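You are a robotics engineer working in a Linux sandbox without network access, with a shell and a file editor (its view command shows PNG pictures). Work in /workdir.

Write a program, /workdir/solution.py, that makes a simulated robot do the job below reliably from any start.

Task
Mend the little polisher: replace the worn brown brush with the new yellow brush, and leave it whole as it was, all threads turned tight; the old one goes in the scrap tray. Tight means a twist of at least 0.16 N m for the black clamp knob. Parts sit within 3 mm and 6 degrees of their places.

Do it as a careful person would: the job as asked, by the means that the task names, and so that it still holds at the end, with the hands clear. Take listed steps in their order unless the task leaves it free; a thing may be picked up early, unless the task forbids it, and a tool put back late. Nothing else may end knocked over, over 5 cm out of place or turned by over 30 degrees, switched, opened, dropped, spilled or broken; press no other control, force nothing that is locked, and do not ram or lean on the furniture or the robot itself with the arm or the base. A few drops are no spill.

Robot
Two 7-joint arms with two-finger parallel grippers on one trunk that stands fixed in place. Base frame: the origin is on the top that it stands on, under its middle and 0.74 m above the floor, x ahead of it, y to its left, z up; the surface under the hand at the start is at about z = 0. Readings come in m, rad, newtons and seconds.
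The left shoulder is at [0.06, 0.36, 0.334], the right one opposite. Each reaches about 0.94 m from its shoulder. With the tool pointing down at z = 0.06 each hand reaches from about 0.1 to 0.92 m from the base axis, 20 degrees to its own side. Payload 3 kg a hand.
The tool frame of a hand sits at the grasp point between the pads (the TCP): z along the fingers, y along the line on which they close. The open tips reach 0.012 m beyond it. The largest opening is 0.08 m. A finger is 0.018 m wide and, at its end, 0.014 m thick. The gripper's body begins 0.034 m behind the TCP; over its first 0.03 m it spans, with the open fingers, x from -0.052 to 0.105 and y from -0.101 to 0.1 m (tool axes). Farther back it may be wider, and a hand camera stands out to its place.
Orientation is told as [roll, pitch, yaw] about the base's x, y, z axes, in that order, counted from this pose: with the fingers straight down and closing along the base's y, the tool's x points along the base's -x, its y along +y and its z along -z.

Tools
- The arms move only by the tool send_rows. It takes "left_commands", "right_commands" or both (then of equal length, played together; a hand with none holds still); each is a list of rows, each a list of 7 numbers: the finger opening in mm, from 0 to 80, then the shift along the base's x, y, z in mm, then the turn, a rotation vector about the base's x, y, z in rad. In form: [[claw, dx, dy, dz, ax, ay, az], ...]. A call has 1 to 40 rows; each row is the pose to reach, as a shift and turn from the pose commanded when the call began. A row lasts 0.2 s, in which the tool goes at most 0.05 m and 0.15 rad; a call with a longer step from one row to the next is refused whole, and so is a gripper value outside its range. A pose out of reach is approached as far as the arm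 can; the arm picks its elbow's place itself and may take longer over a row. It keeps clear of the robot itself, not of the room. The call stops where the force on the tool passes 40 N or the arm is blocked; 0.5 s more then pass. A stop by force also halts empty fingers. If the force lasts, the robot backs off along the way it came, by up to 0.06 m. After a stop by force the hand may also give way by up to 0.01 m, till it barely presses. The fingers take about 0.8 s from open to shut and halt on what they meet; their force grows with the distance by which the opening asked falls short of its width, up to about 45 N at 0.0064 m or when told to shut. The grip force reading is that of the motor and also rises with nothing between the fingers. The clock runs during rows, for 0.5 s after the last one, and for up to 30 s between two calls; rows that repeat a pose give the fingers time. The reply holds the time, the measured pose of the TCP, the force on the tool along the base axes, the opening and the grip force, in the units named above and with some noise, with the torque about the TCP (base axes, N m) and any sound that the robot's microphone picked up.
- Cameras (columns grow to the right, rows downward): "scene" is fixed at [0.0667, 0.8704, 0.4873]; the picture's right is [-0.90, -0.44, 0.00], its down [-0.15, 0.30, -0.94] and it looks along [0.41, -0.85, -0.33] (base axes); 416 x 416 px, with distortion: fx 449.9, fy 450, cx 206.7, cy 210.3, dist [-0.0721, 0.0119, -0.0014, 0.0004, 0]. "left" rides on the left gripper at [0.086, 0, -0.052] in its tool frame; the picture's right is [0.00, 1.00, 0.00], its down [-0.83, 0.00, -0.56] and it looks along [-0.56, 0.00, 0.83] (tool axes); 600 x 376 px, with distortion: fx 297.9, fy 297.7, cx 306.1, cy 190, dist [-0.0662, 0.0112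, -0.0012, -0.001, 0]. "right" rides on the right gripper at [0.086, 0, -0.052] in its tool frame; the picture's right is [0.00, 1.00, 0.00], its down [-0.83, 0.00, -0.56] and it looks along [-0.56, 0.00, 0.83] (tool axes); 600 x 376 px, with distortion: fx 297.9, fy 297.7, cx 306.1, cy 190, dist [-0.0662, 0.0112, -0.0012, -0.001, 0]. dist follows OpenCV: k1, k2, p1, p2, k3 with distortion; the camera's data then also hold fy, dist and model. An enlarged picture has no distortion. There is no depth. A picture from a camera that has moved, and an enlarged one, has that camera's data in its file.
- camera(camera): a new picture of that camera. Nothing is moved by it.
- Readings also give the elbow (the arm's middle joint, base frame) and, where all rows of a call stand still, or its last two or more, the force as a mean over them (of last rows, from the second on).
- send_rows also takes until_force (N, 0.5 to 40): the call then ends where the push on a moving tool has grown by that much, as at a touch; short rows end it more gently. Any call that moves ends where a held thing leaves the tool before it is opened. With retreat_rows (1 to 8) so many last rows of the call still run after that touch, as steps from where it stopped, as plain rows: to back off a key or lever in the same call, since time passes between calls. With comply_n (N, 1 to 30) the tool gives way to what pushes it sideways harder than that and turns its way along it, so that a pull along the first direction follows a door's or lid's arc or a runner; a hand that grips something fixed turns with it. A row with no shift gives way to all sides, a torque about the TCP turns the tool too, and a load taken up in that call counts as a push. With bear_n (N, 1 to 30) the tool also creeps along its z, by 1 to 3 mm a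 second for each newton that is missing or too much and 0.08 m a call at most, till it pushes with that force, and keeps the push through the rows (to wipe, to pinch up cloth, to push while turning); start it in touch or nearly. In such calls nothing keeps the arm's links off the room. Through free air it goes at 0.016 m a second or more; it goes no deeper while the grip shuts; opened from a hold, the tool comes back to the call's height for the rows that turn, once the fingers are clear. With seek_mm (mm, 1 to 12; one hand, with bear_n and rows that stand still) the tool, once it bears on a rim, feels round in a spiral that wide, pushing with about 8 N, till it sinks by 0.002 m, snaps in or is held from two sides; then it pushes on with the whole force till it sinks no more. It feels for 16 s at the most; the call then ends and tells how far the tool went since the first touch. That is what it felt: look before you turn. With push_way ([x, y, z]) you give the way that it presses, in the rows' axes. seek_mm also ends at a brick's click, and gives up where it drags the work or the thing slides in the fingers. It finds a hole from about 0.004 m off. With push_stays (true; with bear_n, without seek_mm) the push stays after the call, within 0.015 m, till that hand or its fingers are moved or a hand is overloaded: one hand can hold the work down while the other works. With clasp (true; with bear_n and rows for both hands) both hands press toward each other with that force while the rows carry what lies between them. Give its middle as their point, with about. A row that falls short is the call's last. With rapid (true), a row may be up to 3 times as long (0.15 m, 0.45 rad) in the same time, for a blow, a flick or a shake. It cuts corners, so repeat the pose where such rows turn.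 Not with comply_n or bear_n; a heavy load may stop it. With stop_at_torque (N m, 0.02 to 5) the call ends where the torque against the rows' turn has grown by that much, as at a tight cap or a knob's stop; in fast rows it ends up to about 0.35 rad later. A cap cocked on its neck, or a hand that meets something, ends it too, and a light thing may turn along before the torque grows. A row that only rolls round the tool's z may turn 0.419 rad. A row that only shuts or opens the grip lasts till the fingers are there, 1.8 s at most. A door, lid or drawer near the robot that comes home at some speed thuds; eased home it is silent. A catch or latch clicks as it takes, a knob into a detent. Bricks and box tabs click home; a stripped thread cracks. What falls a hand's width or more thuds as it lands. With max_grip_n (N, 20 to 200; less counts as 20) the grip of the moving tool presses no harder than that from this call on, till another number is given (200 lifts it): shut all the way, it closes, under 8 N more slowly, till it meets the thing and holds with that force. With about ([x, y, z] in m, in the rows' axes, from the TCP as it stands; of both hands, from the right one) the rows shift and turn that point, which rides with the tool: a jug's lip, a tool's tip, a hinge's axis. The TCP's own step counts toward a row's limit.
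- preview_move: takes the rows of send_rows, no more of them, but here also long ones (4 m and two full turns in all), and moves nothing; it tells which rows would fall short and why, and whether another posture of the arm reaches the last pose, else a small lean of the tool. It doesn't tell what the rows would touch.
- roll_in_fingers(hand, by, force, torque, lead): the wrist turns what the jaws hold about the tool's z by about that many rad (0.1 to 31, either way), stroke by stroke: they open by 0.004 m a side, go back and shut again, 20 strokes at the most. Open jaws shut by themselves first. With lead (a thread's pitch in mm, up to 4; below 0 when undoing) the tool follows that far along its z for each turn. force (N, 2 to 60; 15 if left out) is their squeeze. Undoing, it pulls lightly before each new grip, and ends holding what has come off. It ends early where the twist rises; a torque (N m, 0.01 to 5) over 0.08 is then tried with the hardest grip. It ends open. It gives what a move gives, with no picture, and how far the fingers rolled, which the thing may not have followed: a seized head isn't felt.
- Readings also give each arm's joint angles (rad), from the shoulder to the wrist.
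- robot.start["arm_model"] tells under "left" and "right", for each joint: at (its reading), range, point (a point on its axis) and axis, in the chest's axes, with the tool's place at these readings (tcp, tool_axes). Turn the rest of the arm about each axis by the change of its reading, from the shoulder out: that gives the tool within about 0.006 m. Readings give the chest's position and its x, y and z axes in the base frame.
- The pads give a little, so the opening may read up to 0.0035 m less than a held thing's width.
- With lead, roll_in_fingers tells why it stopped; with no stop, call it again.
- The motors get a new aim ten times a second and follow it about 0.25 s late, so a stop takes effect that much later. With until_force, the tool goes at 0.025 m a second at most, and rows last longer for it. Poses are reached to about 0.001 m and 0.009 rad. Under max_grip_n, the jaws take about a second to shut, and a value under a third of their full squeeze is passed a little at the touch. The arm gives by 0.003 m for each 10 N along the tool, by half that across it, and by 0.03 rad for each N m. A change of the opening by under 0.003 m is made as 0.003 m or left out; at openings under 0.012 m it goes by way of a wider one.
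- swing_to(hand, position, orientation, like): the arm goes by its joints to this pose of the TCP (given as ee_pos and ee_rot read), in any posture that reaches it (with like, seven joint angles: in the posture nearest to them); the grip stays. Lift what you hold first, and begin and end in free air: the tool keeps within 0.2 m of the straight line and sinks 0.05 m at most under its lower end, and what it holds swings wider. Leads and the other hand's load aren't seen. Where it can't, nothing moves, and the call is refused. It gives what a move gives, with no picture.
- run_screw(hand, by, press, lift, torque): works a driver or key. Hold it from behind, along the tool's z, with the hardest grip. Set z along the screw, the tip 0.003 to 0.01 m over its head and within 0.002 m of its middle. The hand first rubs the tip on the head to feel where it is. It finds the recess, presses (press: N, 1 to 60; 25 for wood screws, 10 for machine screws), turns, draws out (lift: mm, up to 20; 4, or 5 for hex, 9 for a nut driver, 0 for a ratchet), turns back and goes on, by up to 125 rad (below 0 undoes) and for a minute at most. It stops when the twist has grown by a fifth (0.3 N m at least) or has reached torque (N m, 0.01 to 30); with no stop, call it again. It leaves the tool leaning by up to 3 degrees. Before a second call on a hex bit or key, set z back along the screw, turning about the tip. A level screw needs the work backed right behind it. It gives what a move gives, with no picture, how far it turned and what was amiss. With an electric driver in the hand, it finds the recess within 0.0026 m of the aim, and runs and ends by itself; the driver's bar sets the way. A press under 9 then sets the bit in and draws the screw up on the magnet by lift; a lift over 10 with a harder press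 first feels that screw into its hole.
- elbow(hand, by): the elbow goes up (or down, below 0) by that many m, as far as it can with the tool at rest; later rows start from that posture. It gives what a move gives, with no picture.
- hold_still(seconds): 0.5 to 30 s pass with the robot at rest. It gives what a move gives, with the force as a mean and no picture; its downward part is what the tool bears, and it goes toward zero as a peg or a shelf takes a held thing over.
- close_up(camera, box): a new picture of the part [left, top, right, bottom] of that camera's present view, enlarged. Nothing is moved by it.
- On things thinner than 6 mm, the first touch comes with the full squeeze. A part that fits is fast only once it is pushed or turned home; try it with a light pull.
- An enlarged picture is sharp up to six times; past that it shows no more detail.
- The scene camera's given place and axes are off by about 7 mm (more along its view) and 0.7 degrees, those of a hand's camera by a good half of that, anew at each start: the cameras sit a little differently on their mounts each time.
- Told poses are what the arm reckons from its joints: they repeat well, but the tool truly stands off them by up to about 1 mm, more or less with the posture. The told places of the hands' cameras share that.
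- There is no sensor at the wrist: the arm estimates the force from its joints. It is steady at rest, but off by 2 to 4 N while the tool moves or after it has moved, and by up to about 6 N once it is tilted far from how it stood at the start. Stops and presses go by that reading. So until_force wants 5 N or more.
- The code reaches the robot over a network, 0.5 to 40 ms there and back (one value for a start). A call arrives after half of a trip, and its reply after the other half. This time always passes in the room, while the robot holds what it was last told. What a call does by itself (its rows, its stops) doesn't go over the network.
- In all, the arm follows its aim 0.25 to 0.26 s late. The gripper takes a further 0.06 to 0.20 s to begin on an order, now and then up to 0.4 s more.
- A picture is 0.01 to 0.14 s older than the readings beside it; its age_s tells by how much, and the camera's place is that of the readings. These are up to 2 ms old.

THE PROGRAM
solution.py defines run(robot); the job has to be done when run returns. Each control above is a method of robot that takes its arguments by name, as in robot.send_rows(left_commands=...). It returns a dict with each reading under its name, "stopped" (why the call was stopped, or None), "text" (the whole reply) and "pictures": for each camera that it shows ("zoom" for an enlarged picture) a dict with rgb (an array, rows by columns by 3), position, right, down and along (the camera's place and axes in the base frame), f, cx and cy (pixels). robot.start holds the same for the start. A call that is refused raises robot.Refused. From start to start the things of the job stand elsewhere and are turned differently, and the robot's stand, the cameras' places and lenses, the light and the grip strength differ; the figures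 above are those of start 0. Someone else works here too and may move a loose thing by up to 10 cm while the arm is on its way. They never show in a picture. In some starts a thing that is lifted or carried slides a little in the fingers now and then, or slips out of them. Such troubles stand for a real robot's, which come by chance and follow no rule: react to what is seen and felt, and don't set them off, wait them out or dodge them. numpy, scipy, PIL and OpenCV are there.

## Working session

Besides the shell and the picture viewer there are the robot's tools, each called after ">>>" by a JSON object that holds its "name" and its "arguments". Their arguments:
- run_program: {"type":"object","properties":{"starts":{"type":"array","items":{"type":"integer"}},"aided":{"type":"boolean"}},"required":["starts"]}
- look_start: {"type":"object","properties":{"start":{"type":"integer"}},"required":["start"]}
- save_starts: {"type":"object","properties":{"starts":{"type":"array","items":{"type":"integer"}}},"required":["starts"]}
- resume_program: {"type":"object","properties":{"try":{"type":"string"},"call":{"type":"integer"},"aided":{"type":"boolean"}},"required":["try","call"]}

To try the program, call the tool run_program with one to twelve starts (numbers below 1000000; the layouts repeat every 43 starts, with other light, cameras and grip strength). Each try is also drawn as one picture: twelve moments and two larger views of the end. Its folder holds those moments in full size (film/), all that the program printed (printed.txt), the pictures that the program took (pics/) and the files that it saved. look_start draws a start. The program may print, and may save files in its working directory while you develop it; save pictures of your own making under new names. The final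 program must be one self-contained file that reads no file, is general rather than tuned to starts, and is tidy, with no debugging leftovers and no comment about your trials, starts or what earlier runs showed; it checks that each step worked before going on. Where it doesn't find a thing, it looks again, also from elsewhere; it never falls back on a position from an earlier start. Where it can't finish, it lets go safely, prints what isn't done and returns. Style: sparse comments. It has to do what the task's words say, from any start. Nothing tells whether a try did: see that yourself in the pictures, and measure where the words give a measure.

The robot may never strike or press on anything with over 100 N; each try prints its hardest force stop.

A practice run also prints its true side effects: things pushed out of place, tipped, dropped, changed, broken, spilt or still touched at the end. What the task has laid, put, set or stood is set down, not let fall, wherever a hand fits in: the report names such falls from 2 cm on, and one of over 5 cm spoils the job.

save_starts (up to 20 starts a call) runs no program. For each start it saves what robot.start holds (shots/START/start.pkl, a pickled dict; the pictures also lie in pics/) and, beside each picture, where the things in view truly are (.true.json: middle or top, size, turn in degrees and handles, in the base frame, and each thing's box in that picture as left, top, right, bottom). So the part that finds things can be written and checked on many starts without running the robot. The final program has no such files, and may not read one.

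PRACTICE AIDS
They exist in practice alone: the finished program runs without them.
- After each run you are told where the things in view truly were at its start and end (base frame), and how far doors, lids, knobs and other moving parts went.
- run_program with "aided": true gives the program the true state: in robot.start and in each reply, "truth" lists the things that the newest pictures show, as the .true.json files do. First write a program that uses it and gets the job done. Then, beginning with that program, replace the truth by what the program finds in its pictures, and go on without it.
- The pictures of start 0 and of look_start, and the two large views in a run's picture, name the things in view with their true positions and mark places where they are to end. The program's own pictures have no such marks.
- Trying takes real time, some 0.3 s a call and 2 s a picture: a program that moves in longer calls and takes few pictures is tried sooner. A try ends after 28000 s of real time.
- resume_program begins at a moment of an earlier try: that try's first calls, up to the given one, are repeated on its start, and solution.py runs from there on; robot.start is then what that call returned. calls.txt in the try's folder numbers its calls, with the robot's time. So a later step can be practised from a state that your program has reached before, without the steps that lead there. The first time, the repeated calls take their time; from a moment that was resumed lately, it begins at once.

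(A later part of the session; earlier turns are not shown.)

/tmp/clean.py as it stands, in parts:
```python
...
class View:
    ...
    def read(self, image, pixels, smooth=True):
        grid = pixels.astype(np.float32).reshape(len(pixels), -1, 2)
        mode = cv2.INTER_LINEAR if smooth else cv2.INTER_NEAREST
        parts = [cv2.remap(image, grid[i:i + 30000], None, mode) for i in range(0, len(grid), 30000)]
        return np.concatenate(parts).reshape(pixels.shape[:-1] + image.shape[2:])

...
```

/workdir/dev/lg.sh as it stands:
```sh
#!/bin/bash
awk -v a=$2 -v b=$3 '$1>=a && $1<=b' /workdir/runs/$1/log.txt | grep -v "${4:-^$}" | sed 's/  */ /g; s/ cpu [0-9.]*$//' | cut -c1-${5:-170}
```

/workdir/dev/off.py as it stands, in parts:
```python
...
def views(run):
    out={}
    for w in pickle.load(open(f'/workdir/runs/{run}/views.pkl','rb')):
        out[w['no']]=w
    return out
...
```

>>> {"name": "run_program", "arguments": {"starts": [4308,4301,8606,8609,8610,8623,8624,8625,8626,8642,8630,8635], "aided": true}}

```text
start 4308: the program ran to its end; ended at 743 s after 412 calls; force stops 0; side effects: none; picture: runs/041_start4308/film.png
truly, at the start (base frame, m): little polisher middle [0.2, -0.13, 0.085], turned -33.0 degrees; new yellow brush middle [0.263, -0.318, 0.015], turned 157.0 degrees; black shine brush middle [0.2, -0.13, 0.102], turned -33.0 degrees; cream buffing wheel middle [0.2, -0.13, 0.131], turned -33.0 degrees; steel flange middle [0.2, -0.13, 0.152], turned -33.0 degrees; black clamp knob middle [0.2, -0.13, 0.169], turned -33.0 degrees; worn brown brush middle [0.2, -0.13, 0.061], turned -33.0 degrees; scrap tray top [0.26, 0.135, 0.004], turned -90.0 degrees; polisher leaflet middle [0.544, 0.023, 0.133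], turned -97.0 degrees
truly, at the end (base frame, m): little polisher middle [0.2, -0.13, 0.085], turned -33.0 degrees; new yellow brush middle [0.2, -0.13, 0.061], turned 165.0 degrees; black shine brush middle [0.2, -0.13, 0.102], turned -43.0 degrees; cream buffing wheel middle [0.2, -0.129, 0.131], turned 52.0 degrees; steel flange middle [0.2, -0.129, 0.152], turned -6.0 degrees; black clamp knob middle [0.2, -0.13, 0.169], turned -91.0 degrees; worn brown brush middle [0.257, 0.135, 0.019], turned -110.0 degrees; scrap tray top [0.26, 0.135, 0.004], turned -90.0 degrees
The buffing wheel has slipped from the fingers.
The polisher is mended.
calls 412 pics 57 time 742.7 cpu 15

start 4301: the program ran to its end; ended at 734 s after 416 calls; force stops 0; side effects: none; picture: runs/041_start4301/film.png
truly, at the start (base frame, m): little polisher middle [0.204, -0.173, 0.085], turned -75.0 degrees; new yellow brush middle [0.362, -0.414, 0.015], turned 19.0 degrees; black shine brush middle [0.204, -0.173, 0.102], turned -75.0 degrees; cream buffing wheel middle [0.204, -0.173, 0.131], turned -75.0 degrees; steel flange middle [0.204, -0.173, 0.152], turned -75.0 degrees; black clamp knob middle [0.204, -0.173, 0.169], turned -75.0 degrees; worn brown brush middle [0.204, -0.173, 0.061], turned -75.0 degrees; scrap tray top [0.26, 0.135, 0.004], turned -90.0 degrees; polisher leaflet middle [0.605, -0.138, 0.133], turned -99.0 degrees
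truly, at the end (base frame, m): little polisher middle [0.204, -0.173, 0.085], turned -75.0 degrees; new yellow brush middle [0.204, -0.173, 0.061], turned 116.0 degrees; black shine brush middle [0.204, -0.173, 0.102], turned -67.0 degrees; cream buffing wheel middle [0.204, -0.173, 0.131], turned -69.0 degrees; steel flange middle [0.205, -0.173, 0.152], turned -59.0 degrees; black clamp knob middle [0.204, -0.173, 0.169], turned -139.0 degrees
The polisher is mended.
calls 416 pics 57 time 734.5 cpu 15

start 8606: the program ran to its end; ended at 924 s after 547 calls; force stops 1, the hardest at 44 N; side effects: none; picture: runs/041_start8606/film.png
truly, at the start (base frame, m): little polisher middle [0.224, -0.098, 0.085], turned -89.0 degrees; new yellow brush middle [0.196, -0.321, 0.015], turned 80.0 degrees; black shine brush middle [0.224, -0.098, 0.102], turned -89.0 degrees; cream buffing wheel middle [0.224, -0.098, 0.131], turned -89.0 degrees; steel flange middle [0.224, -0.098, 0.152], turned -89.0 degrees; black clamp knob middle [0.224, -0.098, 0.169], turned -89.0 degrees; scrap tray top [0.26, 0.135, 0.004], turned -90.0 degrees; polisher leaflet middle [0.519, -0.207, 0.133], turned -100.0 degrees
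truly, at the end (base frame, m): little polisher middle [0.224, -0.098, 0.085], turned -89.0 degrees; new yellow brush middle [0.224, -0.099, 0.061], turned 104.0 degrees; black shine brush middle [0.224, -0.099, 0.102], turned -82.0 degrees; cream buffing wheel middle [0.224, -0.099, 0.131], turned -81.0 degrees; steel flange middle [0.224, -0.099, 0.152], turned -87.0 degrees; black clamp knob middle [0.224, -0.098, 0.169], turned 167.0 degrees; worn brown brush middle [0.258, 0.139, 0.019], turned -158.0 degrees; scrap tray top [0.26, 0.135, 0.004], turned -90.0 degrees
The spacer has slipped from the fingers.
The polisher is mended.
calls 547 pics 77 time 923.8 cpu 24

start 8609: the program ran to its end; ended at 773 s after 421 calls; force stops 0; side effects: none; picture: runs/041_start8609/film.png
truly, at the start (base frame, m): little polisher middle [0.33, -0.022, 0.085], turned -156.0 degrees; new yellow brush middle [0.281, -0.275, 0.015], turned 156.0 degrees; black shine brush middle [0.33, -0.022, 0.102], turned -156.0 degrees; cream buffing wheel middle [0.33, -0.022, 0.131], turned -156.0 degrees; steel flange middle [0.33, -0.022, 0.152], turned -156.0 degrees; black clamp knob middle [0.33, -0.022, 0.169], turned -156.0 degrees; worn brown brush middle [0.33, -0.022, 0.061], turned -156.0 degrees; shoelace box middle [0.7, -0.48, 0.05], turned -97.0 degrees; polisher leaflet middle [0.602, 0.05, 0.133], turned -86.0 degrees
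truly, at the end (base frame, m): little polisher middle [0.33, -0.022, 0.085], turned -156.0 degrees; new yellow brush middle [0.33, -0.022, 0.061], turned -30.0 degrees; black shine brush middle [0.329, -0.022, 0.102], turned 138.0 degrees; cream buffing wheel middle [0.33, -0.022, 0.131], turned -156.0 degrees; steel flange middle [0.33, -0.022, 0.152], turned -154.0 degrees; black clamp knob middle [0.33, -0.022, 0.169], turned 114.0 degrees
The black brush has slipped from the fingers.
The spacer has slipped from the fingers.
The polisher is mended.
calls 421 pics 58 time 773.3 cpu 15

start 8610: the program ran to its end; ended at 814 s after 443 calls; force stops 0; side effects: none; picture: runs/041_start8610/film.png
truly, at the start (base frame, m): little polisher middle [0.322, -0.202, 0.085], turned -91.0 degrees; new yellow brush middle [0.181, -0.456, 0.015], turned -84.0 degrees; black shine brush middle [0.322, -0.202, 0.102], turned -91.0 degrees; cream buffing wheel middle [0.322, -0.202, 0.131], turned -91.0 degrees; steel flange middle [0.322, -0.202, 0.152], turned -91.0 degrees; black clamp knob middle [0.322, -0.202, 0.169], turned -91.0 degrees; worn brown brush middle [0.322, -0.202, 0.061], turned -91.0 degrees; scrap tray top [0.26, 0.035, 0.004], turned -90.0 degrees; polisher leaflet middle [0.63, -0.064, 0.133], turned -88.0 degrees
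truly, at the end (base frame, m): little polisher middle [0.322, -0.202, 0.085], turned -92.0 degrees; new yellow brush middle [0.322, -0.201, 0.061], turned -11.0 degrees; black shine brush middle [0.322, -0.201, 0.102], turned 142.0 degrees; cream buffing wheel middle [0.322, -0.201, 0.131], turned 144.0 degrees; steel flange middle [0.322, -0.201, 0.152], turned -82.0 degrees; black clamp knob middle [0.322, -0.202, 0.169], turned -155.0 degrees
The buffing wheel has slipped from the fingers.
The polisher is mended.
calls 443 pics 61 time 814.4 cpu 16

start 8623: the program ran to its end; ended at 837 s after 467 calls; force stops 0; side effects: none; picture: runs/041_start8623/film.png
truly, at the start (base frame, m): little polisher middle [0.262, -0.227, 0.085], turned -88.0 degrees; new yellow brush middle [0.364, -0.415, 0.015], turned 17.0 degrees; black shine brush middle [0.262, -0.227, 0.102], turned -88.0 degrees; cream buffing wheel middle [0.262, -0.227, 0.131], turned -88.0 degrees; steel flange middle [0.262, -0.227, 0.152], turned -88.0 degrees; black clamp knob middle [0.262, -0.227, 0.169], turned -88.0 degrees; worn brown brush middle [0.262, -0.227, 0.061], turned -88.0 degrees; scrap tray top [0.26, 0.035, 0.004], turned -90.0 degrees; polisher leaflet middle [0.615, -0.163, 0.133], turned -92.0 degrees
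truly, at the end (base frame, m): little polisher middle [0.262, -0.227, 0.085], turned -89.0 degrees; new yellow brush middle [0.261, -0.227, 0.061], turned 86.0 degrees; black shine brush middle [0.262, -0.226, 0.102], turned -3.0 degrees; cream buffing wheel middle [0.262, -0.227, 0.131], turned -90.0 degrees; steel flange middle [0.262, -0.226, 0.152], turned -125.0 degrees; black clamp knob middle [0.262, -0.227, 0.169], turned -156.0 degrees; worn brown brush middle [0.259, 0.035, 0.019], turned 157.0 degrees; scrap tray top [0.26, 0.035, 0.004], turned -90.0 degrees
The flange has slipped from the fingers.
The polisher is mended.
calls 467 pics 64 time 836.8 cpu 18

start 8624: the program ran to its end; ended at 815 s after 431 calls; force stops 0; side effects: none; picture: runs/041_start8624/film.png
truly, at the start (base frame, m): little polisher middle [0.312, -0.116, 0.085], turned -101.0 degrees; new yellow brush middle [0.225, -0.331, 0.015], turned 104.0 degrees; black shine brush middle [0.312, -0.116, 0.102], turned -101.0 degrees; cream buffing wheel middle [0.312, -0.116, 0.131], turned -101.0 degrees; steel flange middle [0.312, -0.116, 0.152], turned -101.0 degrees; black clamp knob middle [0.312, -0.116, 0.169], turned -101.0 degrees; worn brown brush middle [0.312, -0.116, 0.061], turned -101.0 degrees; scrap tray top [0.26, 0.135, 0.004], turned -90.0 degrees; polisher leaflet middle [0.562, -0.063, 0.133], turned -107.0 degrees
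truly, at the end (base frame, m): little polisher middle [0.312, -0.116, 0.085], turned -101.0 degrees; new yellow brush middle [0.311, -0.115, 0.061], turned 139.0 degrees; black shine brush middle [0.312, -0.116, 0.102], turned -174.0 degrees; cream buffing wheel middle [0.312, -0.116, 0.131], turned -105.0 degrees; steel flange middle [0.311, -0.115, 0.152], turned -105.0 degrees; black clamp knob middle [0.312, -0.116, 0.169], turned 106.0 degrees
The polisher is mended.
calls 431 pics 57 time 814.8 cpu 15

start 8625: the program ran to its end; ended at 847 s after 467 calls; force stops 0; side effects: none; picture: runs/041_start8625/film.png
truly, at the start (base frame, m): little polisher middle [0.352, -0.203, 0.085], turned -49.0 degrees; new yellow brush middle [0.228, -0.479, 0.015], turned -109.0 degrees; black shine brush middle [0.352, -0.204, 0.102], turned -49.0 degrees; cream buffing wheel middle [0.352, -0.204, 0.131], turned -49.0 degrees; steel flange middle [0.352, -0.204, 0.152], turned -49.0 degrees; black clamp knob middle [0.352, -0.203, 0.169], turned -49.0 degrees; worn brown brush middle [0.352, -0.204, 0.061], turned -49.0 degrees; scrap tray top [0.26, 0.035, 0.004], turned -90.0 degrees; polisher leaflet middle [0.619, -0.225, 0.133], turned -79.0 degrees
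truly, at the end (base frame, m): little polisher middle [0.352, -0.204, 0.085], turned -49.0 degrees; new yellow brush middle [0.352, -0.203, 0.061], turned 4.0 degrees; black shine brush middle [0.352, -0.203, 0.102], turned -45.0 degrees; cream buffing wheel middle [0.352, -0.203, 0.131], turned -37.0 degrees; steel flange middle [0.352, -0.203, 0.152], turned -41.0 degrees; black clamp knob middle [0.352, -0.204, 0.169], turned -103.0 degrees
The yellow brush has slipped from the fingers.
The polisher is mended.
calls 467 pics 65 time 847.3 cpu 17

start 8626: the program ran to its end; ended at 614 s after 338 calls; force stops 0; side effects: none; picture: runs/041_start8626/film.png
truly, at the start (base frame, m): little polisher middle [0.319, -0.042, 0.085], turned -90.0 degrees; new yellow brush middle [0.315, -0.321, 0.015], turned -3.0 degrees; black shine brush middle [0.319, -0.042, 0.102], turned -90.0 degrees; cream buffing wheel middle [0.319, -0.042, 0.131], turned -90.0 degrees; steel flange middle [0.319, -0.042, 0.152], turned -90.0 degrees; black clamp knob middle [0.319, -0.042, 0.169], turned -90.0 degrees; worn brown brush middle [0.319, -0.042, 0.061], turned -90.0 degrees; scrap tray top [0.21, 0.185, 0.004], turned -90.0 degrees; waterproofing spray can middle [0.66, 0.48, 0.095], turned -90.0 degrees; leather grease tin middle [0.64, 0.37, 0.018], turned -60.0 degrees; polisher leaflet middle [0.574, -0.09, 0.133], turned -99.0 degrees
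truly, at the end (base frame, m): little polisher middle [0.319, -0.042, 0.085], turned -90.0 degrees; new yellow brush middle [0.32, -0.042, 0.061], turned 141.0 degrees; black shine brush middle [0.319, -0.042, 0.102], turned -87.0 degrees; cream buffing wheel middle [0.319, -0.042, 0.131], turned 122.0 degrees; steel flange middle [0.564, 0.321, 0.007], turned -90.0 degrees; black clamp knob middle [0.225, -0.201, 0.01], turned -170.0 degrees; worn brown brush middle [0.206, 0.186, 0.019], turned 13.0 degrees; scrap tray top [0.21, 0.185, 0.004], turned -90.0 degrees
The flange has slipped from the fingers.
The spacer has slipped from the fingers.
Stopped: neither arm can reach the flange. Not done: put the worn brush in the tray, fit the flange, fit the knob, tighten the knob.
calls 338 pics 59 time 613.9 cpu 15

start 8642: the program ran to its end; ended at 748 s after 426 calls; force stops 0; side effects: none; picture: runs/041_start8642/film.png
truly, at the start (base frame, m): little polisher middle [0.224, -0.081, 0.085], turned -109.0 degrees; black shine brush middle [0.224, -0.081, 0.102], turned -109.0 degrees; cream buffing wheel middle [0.224, -0.081, 0.131], turned -109.0 degrees; steel flange middle [0.224, -0.081, 0.152], turned -109.0 degrees; black clamp knob middle [0.224, -0.081, 0.169], turned -109.0 degrees; worn brown brush middle [0.224, -0.081, 0.061], turned -109.0 degrees; scrap tray top [0.26, 0.135, 0.004], turned -90.0 degrees; polisher leaflet middle [0.634, -0.11, 0.133], turned -92.0 degrees; waterproofing spray can middle [0.71, 0.43, 0.095], turned -90.0 degrees; leather grease tin middle [0.69, 0.32, 0.018], turned -60.0 degrees
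truly, at the end (base frame, m): little polisher middle [0.224, -0.081, 0.085], turned -109.0 degrees; new yellow brush middle [0.224, -0.081, 0.061], turned 178.0 degrees; black shine brush middle [0.224, -0.081, 0.102], turned -56.0 degrees; cream buffing wheel middle [0.224, -0.081, 0.131], turned -68.0 degrees; steel flange middle [0.224, -0.081, 0.152], turned -51.0 degrees; black clamp knob middle [0.224, -0.081, 0.169], turned -170.0 degrees
The flange has slipped from the fingers.
The polisher is mended.
calls 426 pics 61 time 748.4 cpu 15

start 8630: the program ran to its end; ended at 805 s after 460 calls; force stops 0; side effects: none; picture: runs/041_start8630/film.png
truly, at the start (base frame, m): little polisher middle [0.276, -0.144, 0.085], turned -110.0 degrees; new yellow brush middle [0.236, -0.392, 0.015], turned -6.0 degrees; black shine brush middle [0.276, -0.144, 0.102], turned -110.0 degrees; cream buffing wheel middle [0.276, -0.144, 0.131], turned -110.0 degrees; steel flange middle [0.276, -0.144, 0.152], turned -110.0 degrees; black clamp knob middle [0.276, -0.144, 0.169], turned -110.0 degrees; worn brown brush middle [0.276, -0.144, 0.061], turned -110.0 degrees; scrap tray top [0.26, 0.135, 0.004], turned -90.0 degrees; polisher leaflet middle [0.593, -0.117, 0.133], turned -97.0 degrees
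truly, at the end (base frame, m): little polisher middle [0.276, -0.144, 0.085], turned -110.0 degrees; new yellow brush middle [0.276, -0.144, 0.061], turned 44.0 degrees; black shine brush middle [0.276, -0.144, 0.102], turned -79.0 degrees; cream buffing wheel middle [0.276, -0.144, 0.131], turned -39.0 degrees; steel flange middle [0.277, -0.144, 0.152], turned -114.0 degrees; black clamp knob middle [0.276, -0.144, 0.169], turned -172.0 degrees
The yellow brush has slipped from the fingers.
The spacer has slipped from the fingers.
The polisher is mended.
calls 460 pics 64 time 804.6 cpu 16

start 8635: the program ran to its end; ended at 823 s after 463 calls; force stops 0; side effects: none; picture: runs/041_start8635/film.png
truly, at the start (base frame, m): little polisher middle [0.357, -0.074, 0.085], turned -126.0 degrees; new yellow brush middle [0.332, -0.329, 0.015], turned -61.0 degrees; black shine brush middle [0.357, -0.074, 0.102], turned -126.0 degrees; cream buffing wheel middle [0.357, -0.074, 0.131], turned -126.0 degrees; steel flange middle [0.357, -0.074, 0.152], turned -126.0 degrees; black clamp knob middle [0.357, -0.074, 0.169], turned -126.0 degrees; worn brown brush middle [0.357, -0.074, 0.061], turned -126.0 degrees; polisher leaflet middle [0.641, -0.14, 0.133], turned -91.0 degrees; waterproofing spray can middle [0.71, 0.43, 0.095], turned -90.0 degrees; leather grease tin middle [0.69, 0.32, 0.018], turned -60.0 degrees
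truly, at the end (base frame, m): little polisher middle [0.357, -0.074, 0.085], turned -127.0 degrees; new yellow brush middle [0.356, -0.074, 0.061], turned 71.0 degrees; black shine brush middle [0.356, -0.074, 0.102], turned -121.0 degrees; cream buffing wheel middle [0.357, -0.074, 0.131], turned -125.0 degrees; steel flange middle [0.357, -0.074, 0.152], turned -127.0 degrees; black clamp knob middle [0.357, -0.074, 0.169], turned -102.0 degrees
The polisher is mended.
calls 463 pics 69 time 822.8 cpu 17
```

```bash
cd /workdir && grep -n "flange\|worn" runs/041_start8626/log.txt | grep -v "fit(" | sed 's/  */ /g; s/ cpu [0-9.]*$//' | cut -d: -f2- | cut -c1-170 | tail -48; echo; tail -12 runs/041_start8626/log.txt | sed 's/  */ /g' | cut -c1-170
```

```text
 223.6 #141 bring(flange,None)
 223.6 #141 choose(flange,None) -> (left,0.7854,None)
 223.6 #141 take_off(left,flange)
 223.6 #141 reach_spindle(left,flange)
 228.9 #143 straddle(left,flange,-2.6485,0.1450)
 234.3 #146 grasp(left,flange) -> True
 236.1 #147 parking(left,flange) -> ([0.375,0.125,0. ],0.9000)
 244.0 #149 recover(flange,left,[0.3683,0.0832,0.2194])
 246.1 #152 find(flange,(view21),[0.3683,0.0832,0.2194],(0.1300,0.1300)) -> False
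 246.1 #152 hunt(left,flange,[0.3683,0.0832,0.2194])
 254.1 #155 find(flange,(view22),[0.4683,0.0832,0.38 ],(0.3500,0.3500)) -> True spot=[0.5672,0.3266,0. ] err_mm=[3.2 5.6]
 371.9 #205 bring(worn brush,scrap tray)
 371.9 #205 choose(worn brush,scrap tray) -> (left,0.7854,scrap tray)
 371.9 #205 take_off(left,worn brush)
 371.9 #205 reach_spindle(left,worn brush)
 374.4 #207 straddle(left,worn brush,-2.6477,0.0460)
 383.2 #210 grasp(left,worn brush) -> True
 389.1 #211 scrap(left,worn brush)
 407.9 #223 find(worn brush,(view32),[0.2048,0.1862,1.5605],(0.1300,0.1300)) -> True spot=[0.2048,0.1848,0. ] err_mm=[-1.2 -1.2]
 515.4 #284 find(worn brush,(view47),[0.2048,0.1848,0. ],(0.1200,0.1200)) -> False spot=[0.2048,0.1848,0. ] err_mm=[-1.2 -1.2]
 560.9 #307 find(worn brush,(view52),[0.2048,0.1848,0. ],(0.1200,0.1200)) -> True spot=[0.2277,0.1885,0. ] err_mm=[21.7 2.5]
 606.2 #335 bring(flange,polisher)
 606.2 #335 !! choose raised Trouble neither arm can reach the flange line 1004
 606.2 #335 !! bring raised Trouble neither arm can reach the flange line 1004

 596.1 #329 fit(view59,buffing wheel,[ 0.3196,-0.0417, 0.2116],(0.0050,0.0010,0,0,0,0),arr(3, 3)) -> ([0.0009,0. ,0. ,0. ,0. ,0. ],0.6842) cpu 0.0
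 596.1 #329 fit(view59,buffing wheel,[ 0.3196,-0.0417, 0.2116],(0.0060,0.0010,0.0070,0,0.3000,0),arr(3, 3)) -> ([ 0.0009, 0. , 0.0002, 0. ,-0.0016, 0. ],0.6842) cpu 0.2
 596.1 #329 in_fingers(left) -> 0.0009 cpu 0.3
 601.8 #332 [send_rows left pos=[ 0.3198,-0.0418, 0.1497] F=[-0.8, 0.7, 0.1] w=0.0308 stop=stopped in row 5 (left hand): the force on the tool changed by as much]
 602.9 #333 [send_rows left pos=[ 0.32 ,-0.0419, 0.1497] F=[-0.7, 0.3,-0.6] w=0.0308 stop=stopped in row 2 (left hand): the force on the tool changed by as much]
 602.9 #333 touch(left,0.1458) -> 0.1497 cpu 0.0
 602.9 #333 slide_on(left,0.1498) -> True cpu 0.0
 606.2 #335 bring(flange,polisher)
 606.2 #335 !! choose raised Trouble neither arm can reach the flange line 1004
 606.2 #335 !! bring raised Trouble neither arm can reach the flange line 1004
 606.2 #335 withdraw()
 613.9 #338 vault(left,[0.1243,0.5913,0.42 ],1.3000,0.7854) -> None cpu 0.0
```

```bash
cd /workdir && awk '/recover\(/{f=1} f{print; n++} n>70{exit}' runs/041_start8606/log.txt | grep -v "fit(\|force on the tool changed" | sed 's/  */ /g; s/ cpu [0-9.]*$//' | cut -c1-190; grep -n "passed\|40 N\|force" runs/041_start8606/log.txt | grep -v "force on the tool changed" | cut -c1-220
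```

```text
 532.9 #317 recover(spacer,left,[0.125 ,0.2004,0.1655])
 536.8 #320 find(spacer,(view42),[0.125 ,0.2004,0.1655],(0.1300,0.1300)) -> False
 536.8 #320 hunt(left,spacer,[0.125 ,0.2004,0.1655])
 536.8 #320 travel(left,[0.225 ,0.2004,0.38 ],-0.7678,0.6000)
 540.8 #323 find(spacer,(view43),[0.225 ,0.2004,0.38 ],(0.3500,0.3500)) -> False
 540.8 #323 travel(left,[0.1975,0.3868,0.38 ],0.1930,0.6000)
 545.0 #325 find(spacer,(view44),[0.1975,0.3868,0.38 ],(0.3500,0.3500)) -> False
 545.0 #325 travel(left,[0.1975,0.014 ,0.38 ],-1.1920,0.6000)
 550.9 #327 find(spacer,(view45),[0.1975,0.014 ,0.38 ],(0.3500,0.3500)) -> False
 550.9 #327 travel(left,[0.0222,0.2623,0.38 ],-1.9386,0.6000)
 556.0 #330 vault(left,[0.0222,0.2623,0.38 ],-1.9386,0.6000) -> None
 556.0 #331 find(spacer,(view46),[0.0222,0.2623,0.38 ],(0.3500,0.3500)) -> True spot=[0.005,0.191,0. ] err_mm=[ 2. -0.]
 556.0 #331 hunt -> True
 556.0 #331 find(spacer,(view42),[0.005,0.191,0. ],(0.1200,0.1200)) -> False spot=[0.005,0.191,0. ] err_mm=[ 2. -0.]
 556.0 #331 choose(spacer,polisher) -> (left,0.7854,polisher)
 556.0 #331 pick_up(left,spacer,0.7854)
 556.0 #331 travel(left,[0.005,0.191,0.22 ],-2.3344,0.7854)
 558.6 #333 find(spacer,(view47),[0.005,0.191,0. ],(0.1300,0.1300)) -> True spot=[0.0143,0.1913,0.4485] err_mm=[11.3 0.3]
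 558.6 #333 find(spacer,(view47),[0.0143,0.1913,0.4485],(0.1200,0.1200)) -> False spot=[0.0143,0.1913,0.4485] err_mm=[11.3 0.3]
 560.7 #335 measure_part(view48,spacer) -> spacer spot=[0.0031,0.1905,0. ] err_mm=[ 0.1 -0.5]
 565.0 #338 grasp(left,spacer,0.0290) -> True
 566.3 #339 pick_up -> True
 566.3 #339 put_on(left,spacer)
 566.3 #339 reach_spindle(left,spacer)
 566.3 #339 lookout(left,[ 0.2241,-0.0985, 0.075 ],0.0280,0.4234,0.7854)
 566.3 #340 travel(left,[ 0.2788,-0.0739, 0.22 ],0.4234,0.7854)
 570.1 #342 [swing_to left pos=[0.0034,0.1909,0.3597] F=[ 0.3, 0.4,-2. ] w=0.0273 stop=refused: it found no way there; nothing moved]
 571.7 #343 [fell short left at [0.0035,0.1897,0.3605] yaw -2.33 wanted [ 0.2788,-0.0739, 0.36 ] rot 2.75 q [ 2.07 ,-0.677, 0.03 , 2.625,-0.164, 1.957,-0.246]]
 571.7 #343 vault(left,[ 0.2788,-0.0739, 0.22 ],0.4234,0.7854) -> fell short
 572.4 #345 [swing_to left pos=[0.0035,0.1897,0.3606] F=[-0.6, 0.8,-1.1] w=0.0273 stop=refused: it found no way there; nothing moved]
 573.8 #346 [fell short left at [0.0036,0.1897,0.3604] yaw -2.32 wanted [0.124 ,0.5912,0.42 ] rot 2.66 q [ 2.066,-0.675, 0.028, 2.623,-0.161, 1.957,-0.243]]
 573.8 #346 vault(left,[0.124 ,0.5912,0.42 ],1.3000,0.7854) -> fell short
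 581.8 #349 vault(left,[0.124 ,0.5912,0.42 ],1.3000,0.7854) -> None
 581.8 #349 !! baulk raised Again line 628
 581.8 #349 !! travel raised Again line 628
 581.8 #349 !! lookout raised Again line 628
 581.8 #349 !! reach_spindle raised Again line 628
 581.8 #349 !! put_on raised Again line 628
 581.8 #349 park(left)
 581.8 #349 parking(left,spacer) -> ([0.275,0.45 ,0. ],0.6000)
 581.8 #349 set_down(left,[0.275,0.45 ,0. ],0.0000,0.6000)
 581.8 #349 travel(left,[0.275,0.45 ,0.057],0.6000,0.7854)
 591.1 #353 touch(left,0.0120) -> 0.0185
 595.6 #357 find(spacer,(view50),[0.275,0.45 ,0. ],(0.1300,0.1300)) -> True spot=[0.2722,0.4488,0. ] err_mm=[ 0.2 -0.2]
 595.6 #357 set_down -> True
 595.6 #357 choose(spacer,polisher) -> (left,0.7854,polisher)
 595.6 #357 pick_up(left,spacer,0.7854)
 595.6 #357 travel(left,[0.2722,0.4488,0.22 ],0.5463,0.7854)
 596.9 #359 find(spacer,(view51),[0.2722,0.4488,0. ],(0.1300,0.1300)) -> True spot=[0.272 ,0.4488,0. ] err_mm=[-0. -0.2]
 598.8 #361 measure_part(view52,spacer) -> spacer spot=[0.273 ,0.4488,0. ] err_mm=[ 1. -0.2]
 603.8 #364 grasp(left,spacer,0.0290) -> True
 605.2 #365 pick_up -> True
 605.2 #365 put_on(left,spacer)
 605.2 #365 reach_spindle(left,spacer)
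 605.2 #365 lookout(left,[ 0.2241,-0.0985, 0.075 ],0.0280,0.4234,0.7854)
 605.2 #366 travel(left,[ 0.3244,-0.0534, 0.22 ],0.4234,0.7854)
 613.7 #369 lookout -> view54
 613.7 #369 measure_spindle(view54) -> True spot=[ 0.2246,-0.0981, 1.5849] err_mm=[ 0.6 -0.1]
 613.7 #369 reach_spindle -> 0.4234
 615.4 #371 in_fingers(left) -> 0.0006
 623.4 #375 touch(left,0.0880) -> 0.0921
202: 396.0 #225     [send_rows right pos=[ 0.2347,-0.0847, 0.2218] F=[-0.1, 3.5, 1.6] w=0.0300 stop=stopped in row 7 (right hand): the force on the tool passed its limit ]
```

```bash
cd /workdir && sed -n 185,225p runs/041_start8606/log.txt | sed 's/  */ /g; s/ cpu [0-9.]*$//' | cut -c1-190; awk '$1>=378 && $1<=410' runs/041_start8606/q.txt | cut -c1-170; echo; dev/lg.sh 041_start8626 236 262 "fit("; python3 - <<'EOF'
exec(open('/workdir/dev/off.py').read())
V=views('041_start8626')
a=[V[n]['picture']['rgb'][:,:,::-1] for n in (22,52)]
V2=views('041_start8606')
no=[n for n,w in V2.items() if 218<=w['n']<=232]; print(no,[V2[n]['n'] for n in no])
b=[V2[n]['picture']['rgb'][:,:,::-1] for n in no[:2]]
cv2.imwrite('/tmp/m.png',np.vstack([np.hstack(a),np.hstack(b)]))
print({k:(v.get('centre',v.get('top')),v.get('size')) for k,v in V[22]['truth'].items() if 'tin' in k or 'can' in k or 'box' in k or 'leaf' in k or 'flange' in k})
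EOF
```

```text
 373.6 #211 vault(left,[0.124 ,0.5912,0.42 ],1.3000,0.7854) -> None
 373.6 #211 choose(yellow brush,polisher) -> (right,0.7854,polisher)
 373.6 #211 pick_up(right,yellow brush,0.7854)
 374.8 #212 travel(right,[ 0.1947,-0.3236, 0.22 ],0.2643,0.7854)
 379.8 #214 find(yellow brush,(view29),[ 0.1947,-0.3236, 0. ],(0.1300,0.1300)) -> True spot=[ 0.1972,-0.3225, 0. ] err_mm=[ 1.2 -1.5]
 381.7 #216 fit(view30,yellow brush,[ 0.1972,-0.3225, 0.0338],(0.0070,0.0070,0,0,0,0)) -> ([-0.0009, 0.0011, 0. , 0. , 0. , 0. ],0.7656)
 381.7 #216 measure_part(view30,yellow brush) -> yellow brush spot=[ 0.1963,-0.3215, 0. ] err_mm=[ 0.3 -0.5]
 386.1 #219 grasp(right,yellow brush,0.0300) -> True
 387.4 #220 pick_up -> True
 387.4 #220 put_on(right,yellow brush)
 387.4 #220 reach_spindle(right,yellow brush)
 387.4 #220 lookout(right,[ 0.2244,-0.0986, 0.046 ],0.0280,1.0089,0.7854)
 387.4 #221 travel(right,[0.3097,0.0368,0.22 ],1.0089,0.7854)
 393.6 #224 lookout -> view32
 393.6 #224 fit(view32,collar,[ 0.2244,-0.0986, 0.046 ],(0.0030,0.0030,0,0,0,0)) -> ([0.0001,0. ,0. ,0. ,0. ,0. ],0.6667)
 393.6 #224 measure_spindle(view32) -> True spot=[ 0.2245,-0.0986, 1.5849] err_mm=[ 0.5 -0.6]
 393.6 #224 reach_spindle -> 1.0089
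 396.0 #225 [send_rows right pos=[ 0.2347,-0.0847, 0.2218] F=[-0.1, 3.5, 1.6] w=0.0300 stop=stopped in row 7 (right hand): the force on the tool passed its limit ]
 397.5 #227 [swing_to right pos=[ 0.2348,-0.0849, 0.3603] F=[-2.1, 0.8,-0.7] w=0.0300 stop=refused: it found no way there; nothing moved]
 405.6 #230 vault(right,[ 0.124 ,-0.5914, 0.42 ],-1.3000,0.7854) -> None
 405.6 #230 !! baulk raised Again line 628
 405.6 #230 !! put_on raised Again line 628
 405.6 #230 park(right)
 405.6 #230 parking(right,yellow brush) -> ([ 0.125,-0.6 , 0. ],-1.2000)
 405.6 #230 set_down(right,[ 0.125,-0.6 , 0. ],0.0000,-1.2000)
 405.6 #230 travel(right,[ 0.125 ,-0.6 , 0.0738],-1.2000,0.7854)
 409.3 #232 [fell short right at [ 0.1261,-0.6003, 0.2184] yaw -1.20 wanted [ 0.125 ,-0.6 , 0.0738] rot 0.00 q [-2.861, 1.724, 1.747, 2.484,-0.805, 2.257, 1.154]]
 411.8 #235 [swing_to right pos=[ 0.1261,-0.6002, 0.3601] F=[ 0. ,-1.4,-1.2] w=0.0300 stop=refused: it found no way there; nothing moved]
 414.5 #237 [fell short right at [ 0.1274,-0.6014, 0.2079] yaw -1.20 wanted [ 0.125 ,-0.6 , 0.0738] rot 0.01 q [-2.861, 1.723, 1.717, 2.484,-0.829, 2.248, 1.141]]
 414.5 #237 vault(right,[ 0.125 ,-0.6 , 0.0738],-1.2000,0.7854) -> fell short
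 417.1 #240 [swing_to right pos=[ 0.1273,-0.6012, 0.3595] F=[-1.2,-0.4, 0.6] w=0.0300 stop=refused: it found no way there; nothing moved]
 419.6 #242 vault(right,[ 0.124 ,-0.5914, 0.42 ],-1.3000,0.7854) -> None
 419.6 #242 !! baulk raised Again line 628
 419.6 #242 !! travel raised Again line 628
 419.6 #242 !! set_down raised Again line 628
 419.6 #242 !! park raised Again line 628
 419.6 #242 park(right)
 419.6 #242 parking(right,yellow brush) -> ([ 0.125,-0.6 , 0. ],-1.8000)
 419.6 #242 set_down(right,[ 0.125,-0.6 , 0. ],0.0000,-1.8000)
 419.6 #242 travel(right,[ 0.125 ,-0.6 , 0.0738],-1.8000,0.7854)
 422.3 #244 [fell short right at [ 0.1264,-0.5965, 0.3398] yaw -1.49 wanted [ 0.125 ,-0.6 , 0.0738] rot 0.31 q [-2.855, 1.723, 2.007, 2.386,-0.469, 2.232, 1.513]]
379.8 #213 send_ right [ 0.2  -0.32  0.22] yaw 0.27 q [-0.35 -0.72  0.7   2.93  0.26  1.62 -0.34] elbow [-0.07 -0.25  0.61] plan [-0.04 -0.39  0.64] off 0.14
381.7 #215 send_ right [ 0.2  -0.32  0.09] yaw 0.27 q [-0.6  -0.14  0.93  2.99  0.14  1.03 -0.1 ] elbow [ 0.1  -0.31  0.65] plan [ 0.11 -0.35  0.66] off 0.04
382.6 #217 send_ right [ 0.2  -0.32  0.07] yaw 0.27 q [-0.66  0.02  0.93  2.98 -0.02  0.94  0.02] elbow [ 0.14 -0.34  0.65] plan [ 0.14 -0.34  0.65] off 0.01
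384.7 #218 send_ right [ 0.2  -0.32  0.03] yaw 0.27 q [-0.64  0.31  0.75  2.92 -0.39  0.83  0.29] elbow [ 0.22 -0.41  0.62] plan [ 0.2  -0.32  0.63] off 0.09
386.1 #219 send_ right [ 0.2  -0.32  0.03] yaw 0.27 q [-0.64  0.31  0.75  2.92 -0.39  0.83  0.29] elbow [ 0.22 -0.41  0.62] plan [ 0.2  -0.32  0.63] off 0.09
387.4 #220 send_ right [ 0.2  -0.32  0.06] yaw 0.27 q [-0.72  0.1   0.93  2.97 -0.13  0.9   0.1 ] elbow [ 0.16 -0.36  0.64] plan [ 0.16 -0.33  0.64] off 0.03
392.5 #222 send_ right [0.31 0.02 0.22] yaw 0.98 q [ 0.08  0.64  1.05  1.86 -0.35  1.77  0.36] elbow [ 0.28 -0.27  0.56] plan [ 0.16 -0.2   0.6 ] off 0.14
393.6 #223 send_ right [0.31 0.04 0.22] yaw 1.01 q [ 0.12  0.68  1.05  1.8  -0.38  1.8   0.38] elbow [ 0.28 -0.26  0.55] plan [ 0.16 -0.19  0.59] off 0.14
396.0 #225 send_ right [ 0.23 -0.08  0.22] yaw 1.00 q [-0.68  0.25  1.7   2.4  -0.17  1.52  0.2 ] elbow [ 0.16 -0.34  0.64] plan [ 0.1  -0.3   0.65] off 0.08
397.5 #226 send_ right [ 0.23 -0.08  0.36] yaw 1.01 q [-0.92  0.48  2.06  2.2  -0.2   1.92  0.35] elbow [ 0.19 -0.4   0.63] plan [ 0.07 -0.35  0.66] off 0.13
402.5 #228 send_ right [ 0.22 -0.56  0.41] yaw -0.89 q [-2.58  1.14  2.11  2.26 -0.29  2.2   0.96] elbow [-0.13 -0.56  0.5 ] plan [ 0.03 -0.32  0.66] off 0.33
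404.6 #229 send_ right [ 0.12 -0.59  0.42] yaw -1.29 q [-2.82  1.42  2.14  2.26 -0.28  2.3   1.27] elbow [-0.21 -0.52  0.43] plan [ 0.04 -0.29  0.65] off 0.41
405.6 #230 send_ right [ 0.12 -0.59  0.42] yaw -1.29 q [-2.83  1.42  2.14  2.26 -0.28  2.3   1.27] elbow [-0.21 -0.52  0.43] plan [ 0.04 -0.29  0.65] off 0.41
406.8 #231 elbow right [ 0.12 -0.59  0.42] yaw -1.30 q [-2.86  1.38  2.14  2.26 -0.28  2.28  1.24] elbow [-0.21 -0.51  0.44] plan [ 0.04 -0.29  0.65] off 0.40
409.3 #232 send_ right [ 0.13 -0.6   0.22] yaw -1.20 q [-2.86  1.72  1.75  2.48 -0.8   2.26  1.15] elbow [-0.22 -0.53  0.3 ] plan [ 0.06 -0.38  0.66] off 0.48

 236.1 #147 park(left)
 236.1 #147 parking(left,flange) -> ([0.375,0.125,0. ],0.9000)
 236.1 #147 set_down(left,[0.375,0.125,0. ],0.0000,0.9000)
 236.1 #147 travel(left,[0.375 ,0.125 ,0.0588],0.9000,0.7854)
 244.0 #149 [send_rows left pos=[0.3683,0.0832,0.2194] F=[-0.1, 0.5,-2. ] w=0.0156 stop=stopped in row 10 (left hand): the held thing left the tool; the comma]
 244.0 #149 [sound thud]
 244.0 #149 !! travel raised Slip <<run_path>.Arm object at 0x7f50430112b0> line 569
 244.0 #149 !! set_down raised Slip <<run_path>.Arm object at 0x7f50430112b0> line 569
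 244.0 #149 !! park raised Slip <<run_path>.Arm object at 0x7f50430112b0> line 569
 244.0 #149 recover(flange,left,[0.3683,0.0832,0.2194])
 246.1 #152 find(flange,(view21),[0.3683,0.0832,0.2194],(0.1300,0.1300)) -> False
 246.1 #152 hunt(left,flange,[0.3683,0.0832,0.2194])
 246.1 #152 travel(left,[0.4683,0.0832,0.38 ],-2.5459,0.6000)
 254.1 #155 find(flange,(view22),[0.4683,0.0832,0.38 ],(0.3500,0.3500)) -> True spot=[0.5672,0.3266,0. ] err_mm=[3.2 5.6]
 254.1 #155 hunt -> True
 254.1 #155 bring(buffing wheel,None)
 254.1 #155 choose(buffing wheel,None) -> (left,0.7854,None)
 254.1 #155 take_off(left,buffing wheel)
 254.1 #155 reach_spindle(left,buffing wheel)
 254.1 #155 travel(left,[ 0.3191,-0.042 , 0.22 ],-2.6485,0.7854)
 257.2 #157 measure_spindle(view23) -> True spot=[ 0.3192,-0.0421, 1.5648] err_mm=[ 0.2 -0.1]
 257.2 #157 reach_spindle -> -2.6485
 257.2 #157 straddle(left,buffing wheel,-2.6485,0.1160)
 257.2 #157 travel(left,[ 0.3192,-0.0421, 0.22 ],-2.6485,0.7854)
 261.9 #159 straddle -> True
[31, 32] [221, 224]
{'steel flange': ([0.564, 0.321, 0.007], [0.052, 0.052, 0.013]), 'waterproofing spray can': ([0.66, 0.48, 0.095], [0.052, 0.051, 0.19]), 'leather grease tin': ([0.64, 0.37, 0.018], [0.08, 0.078, 0.036]), 'polisher leaflet': ([0.574, -0.09, 0.133], [0.42, 0.193, 0.265])}
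```

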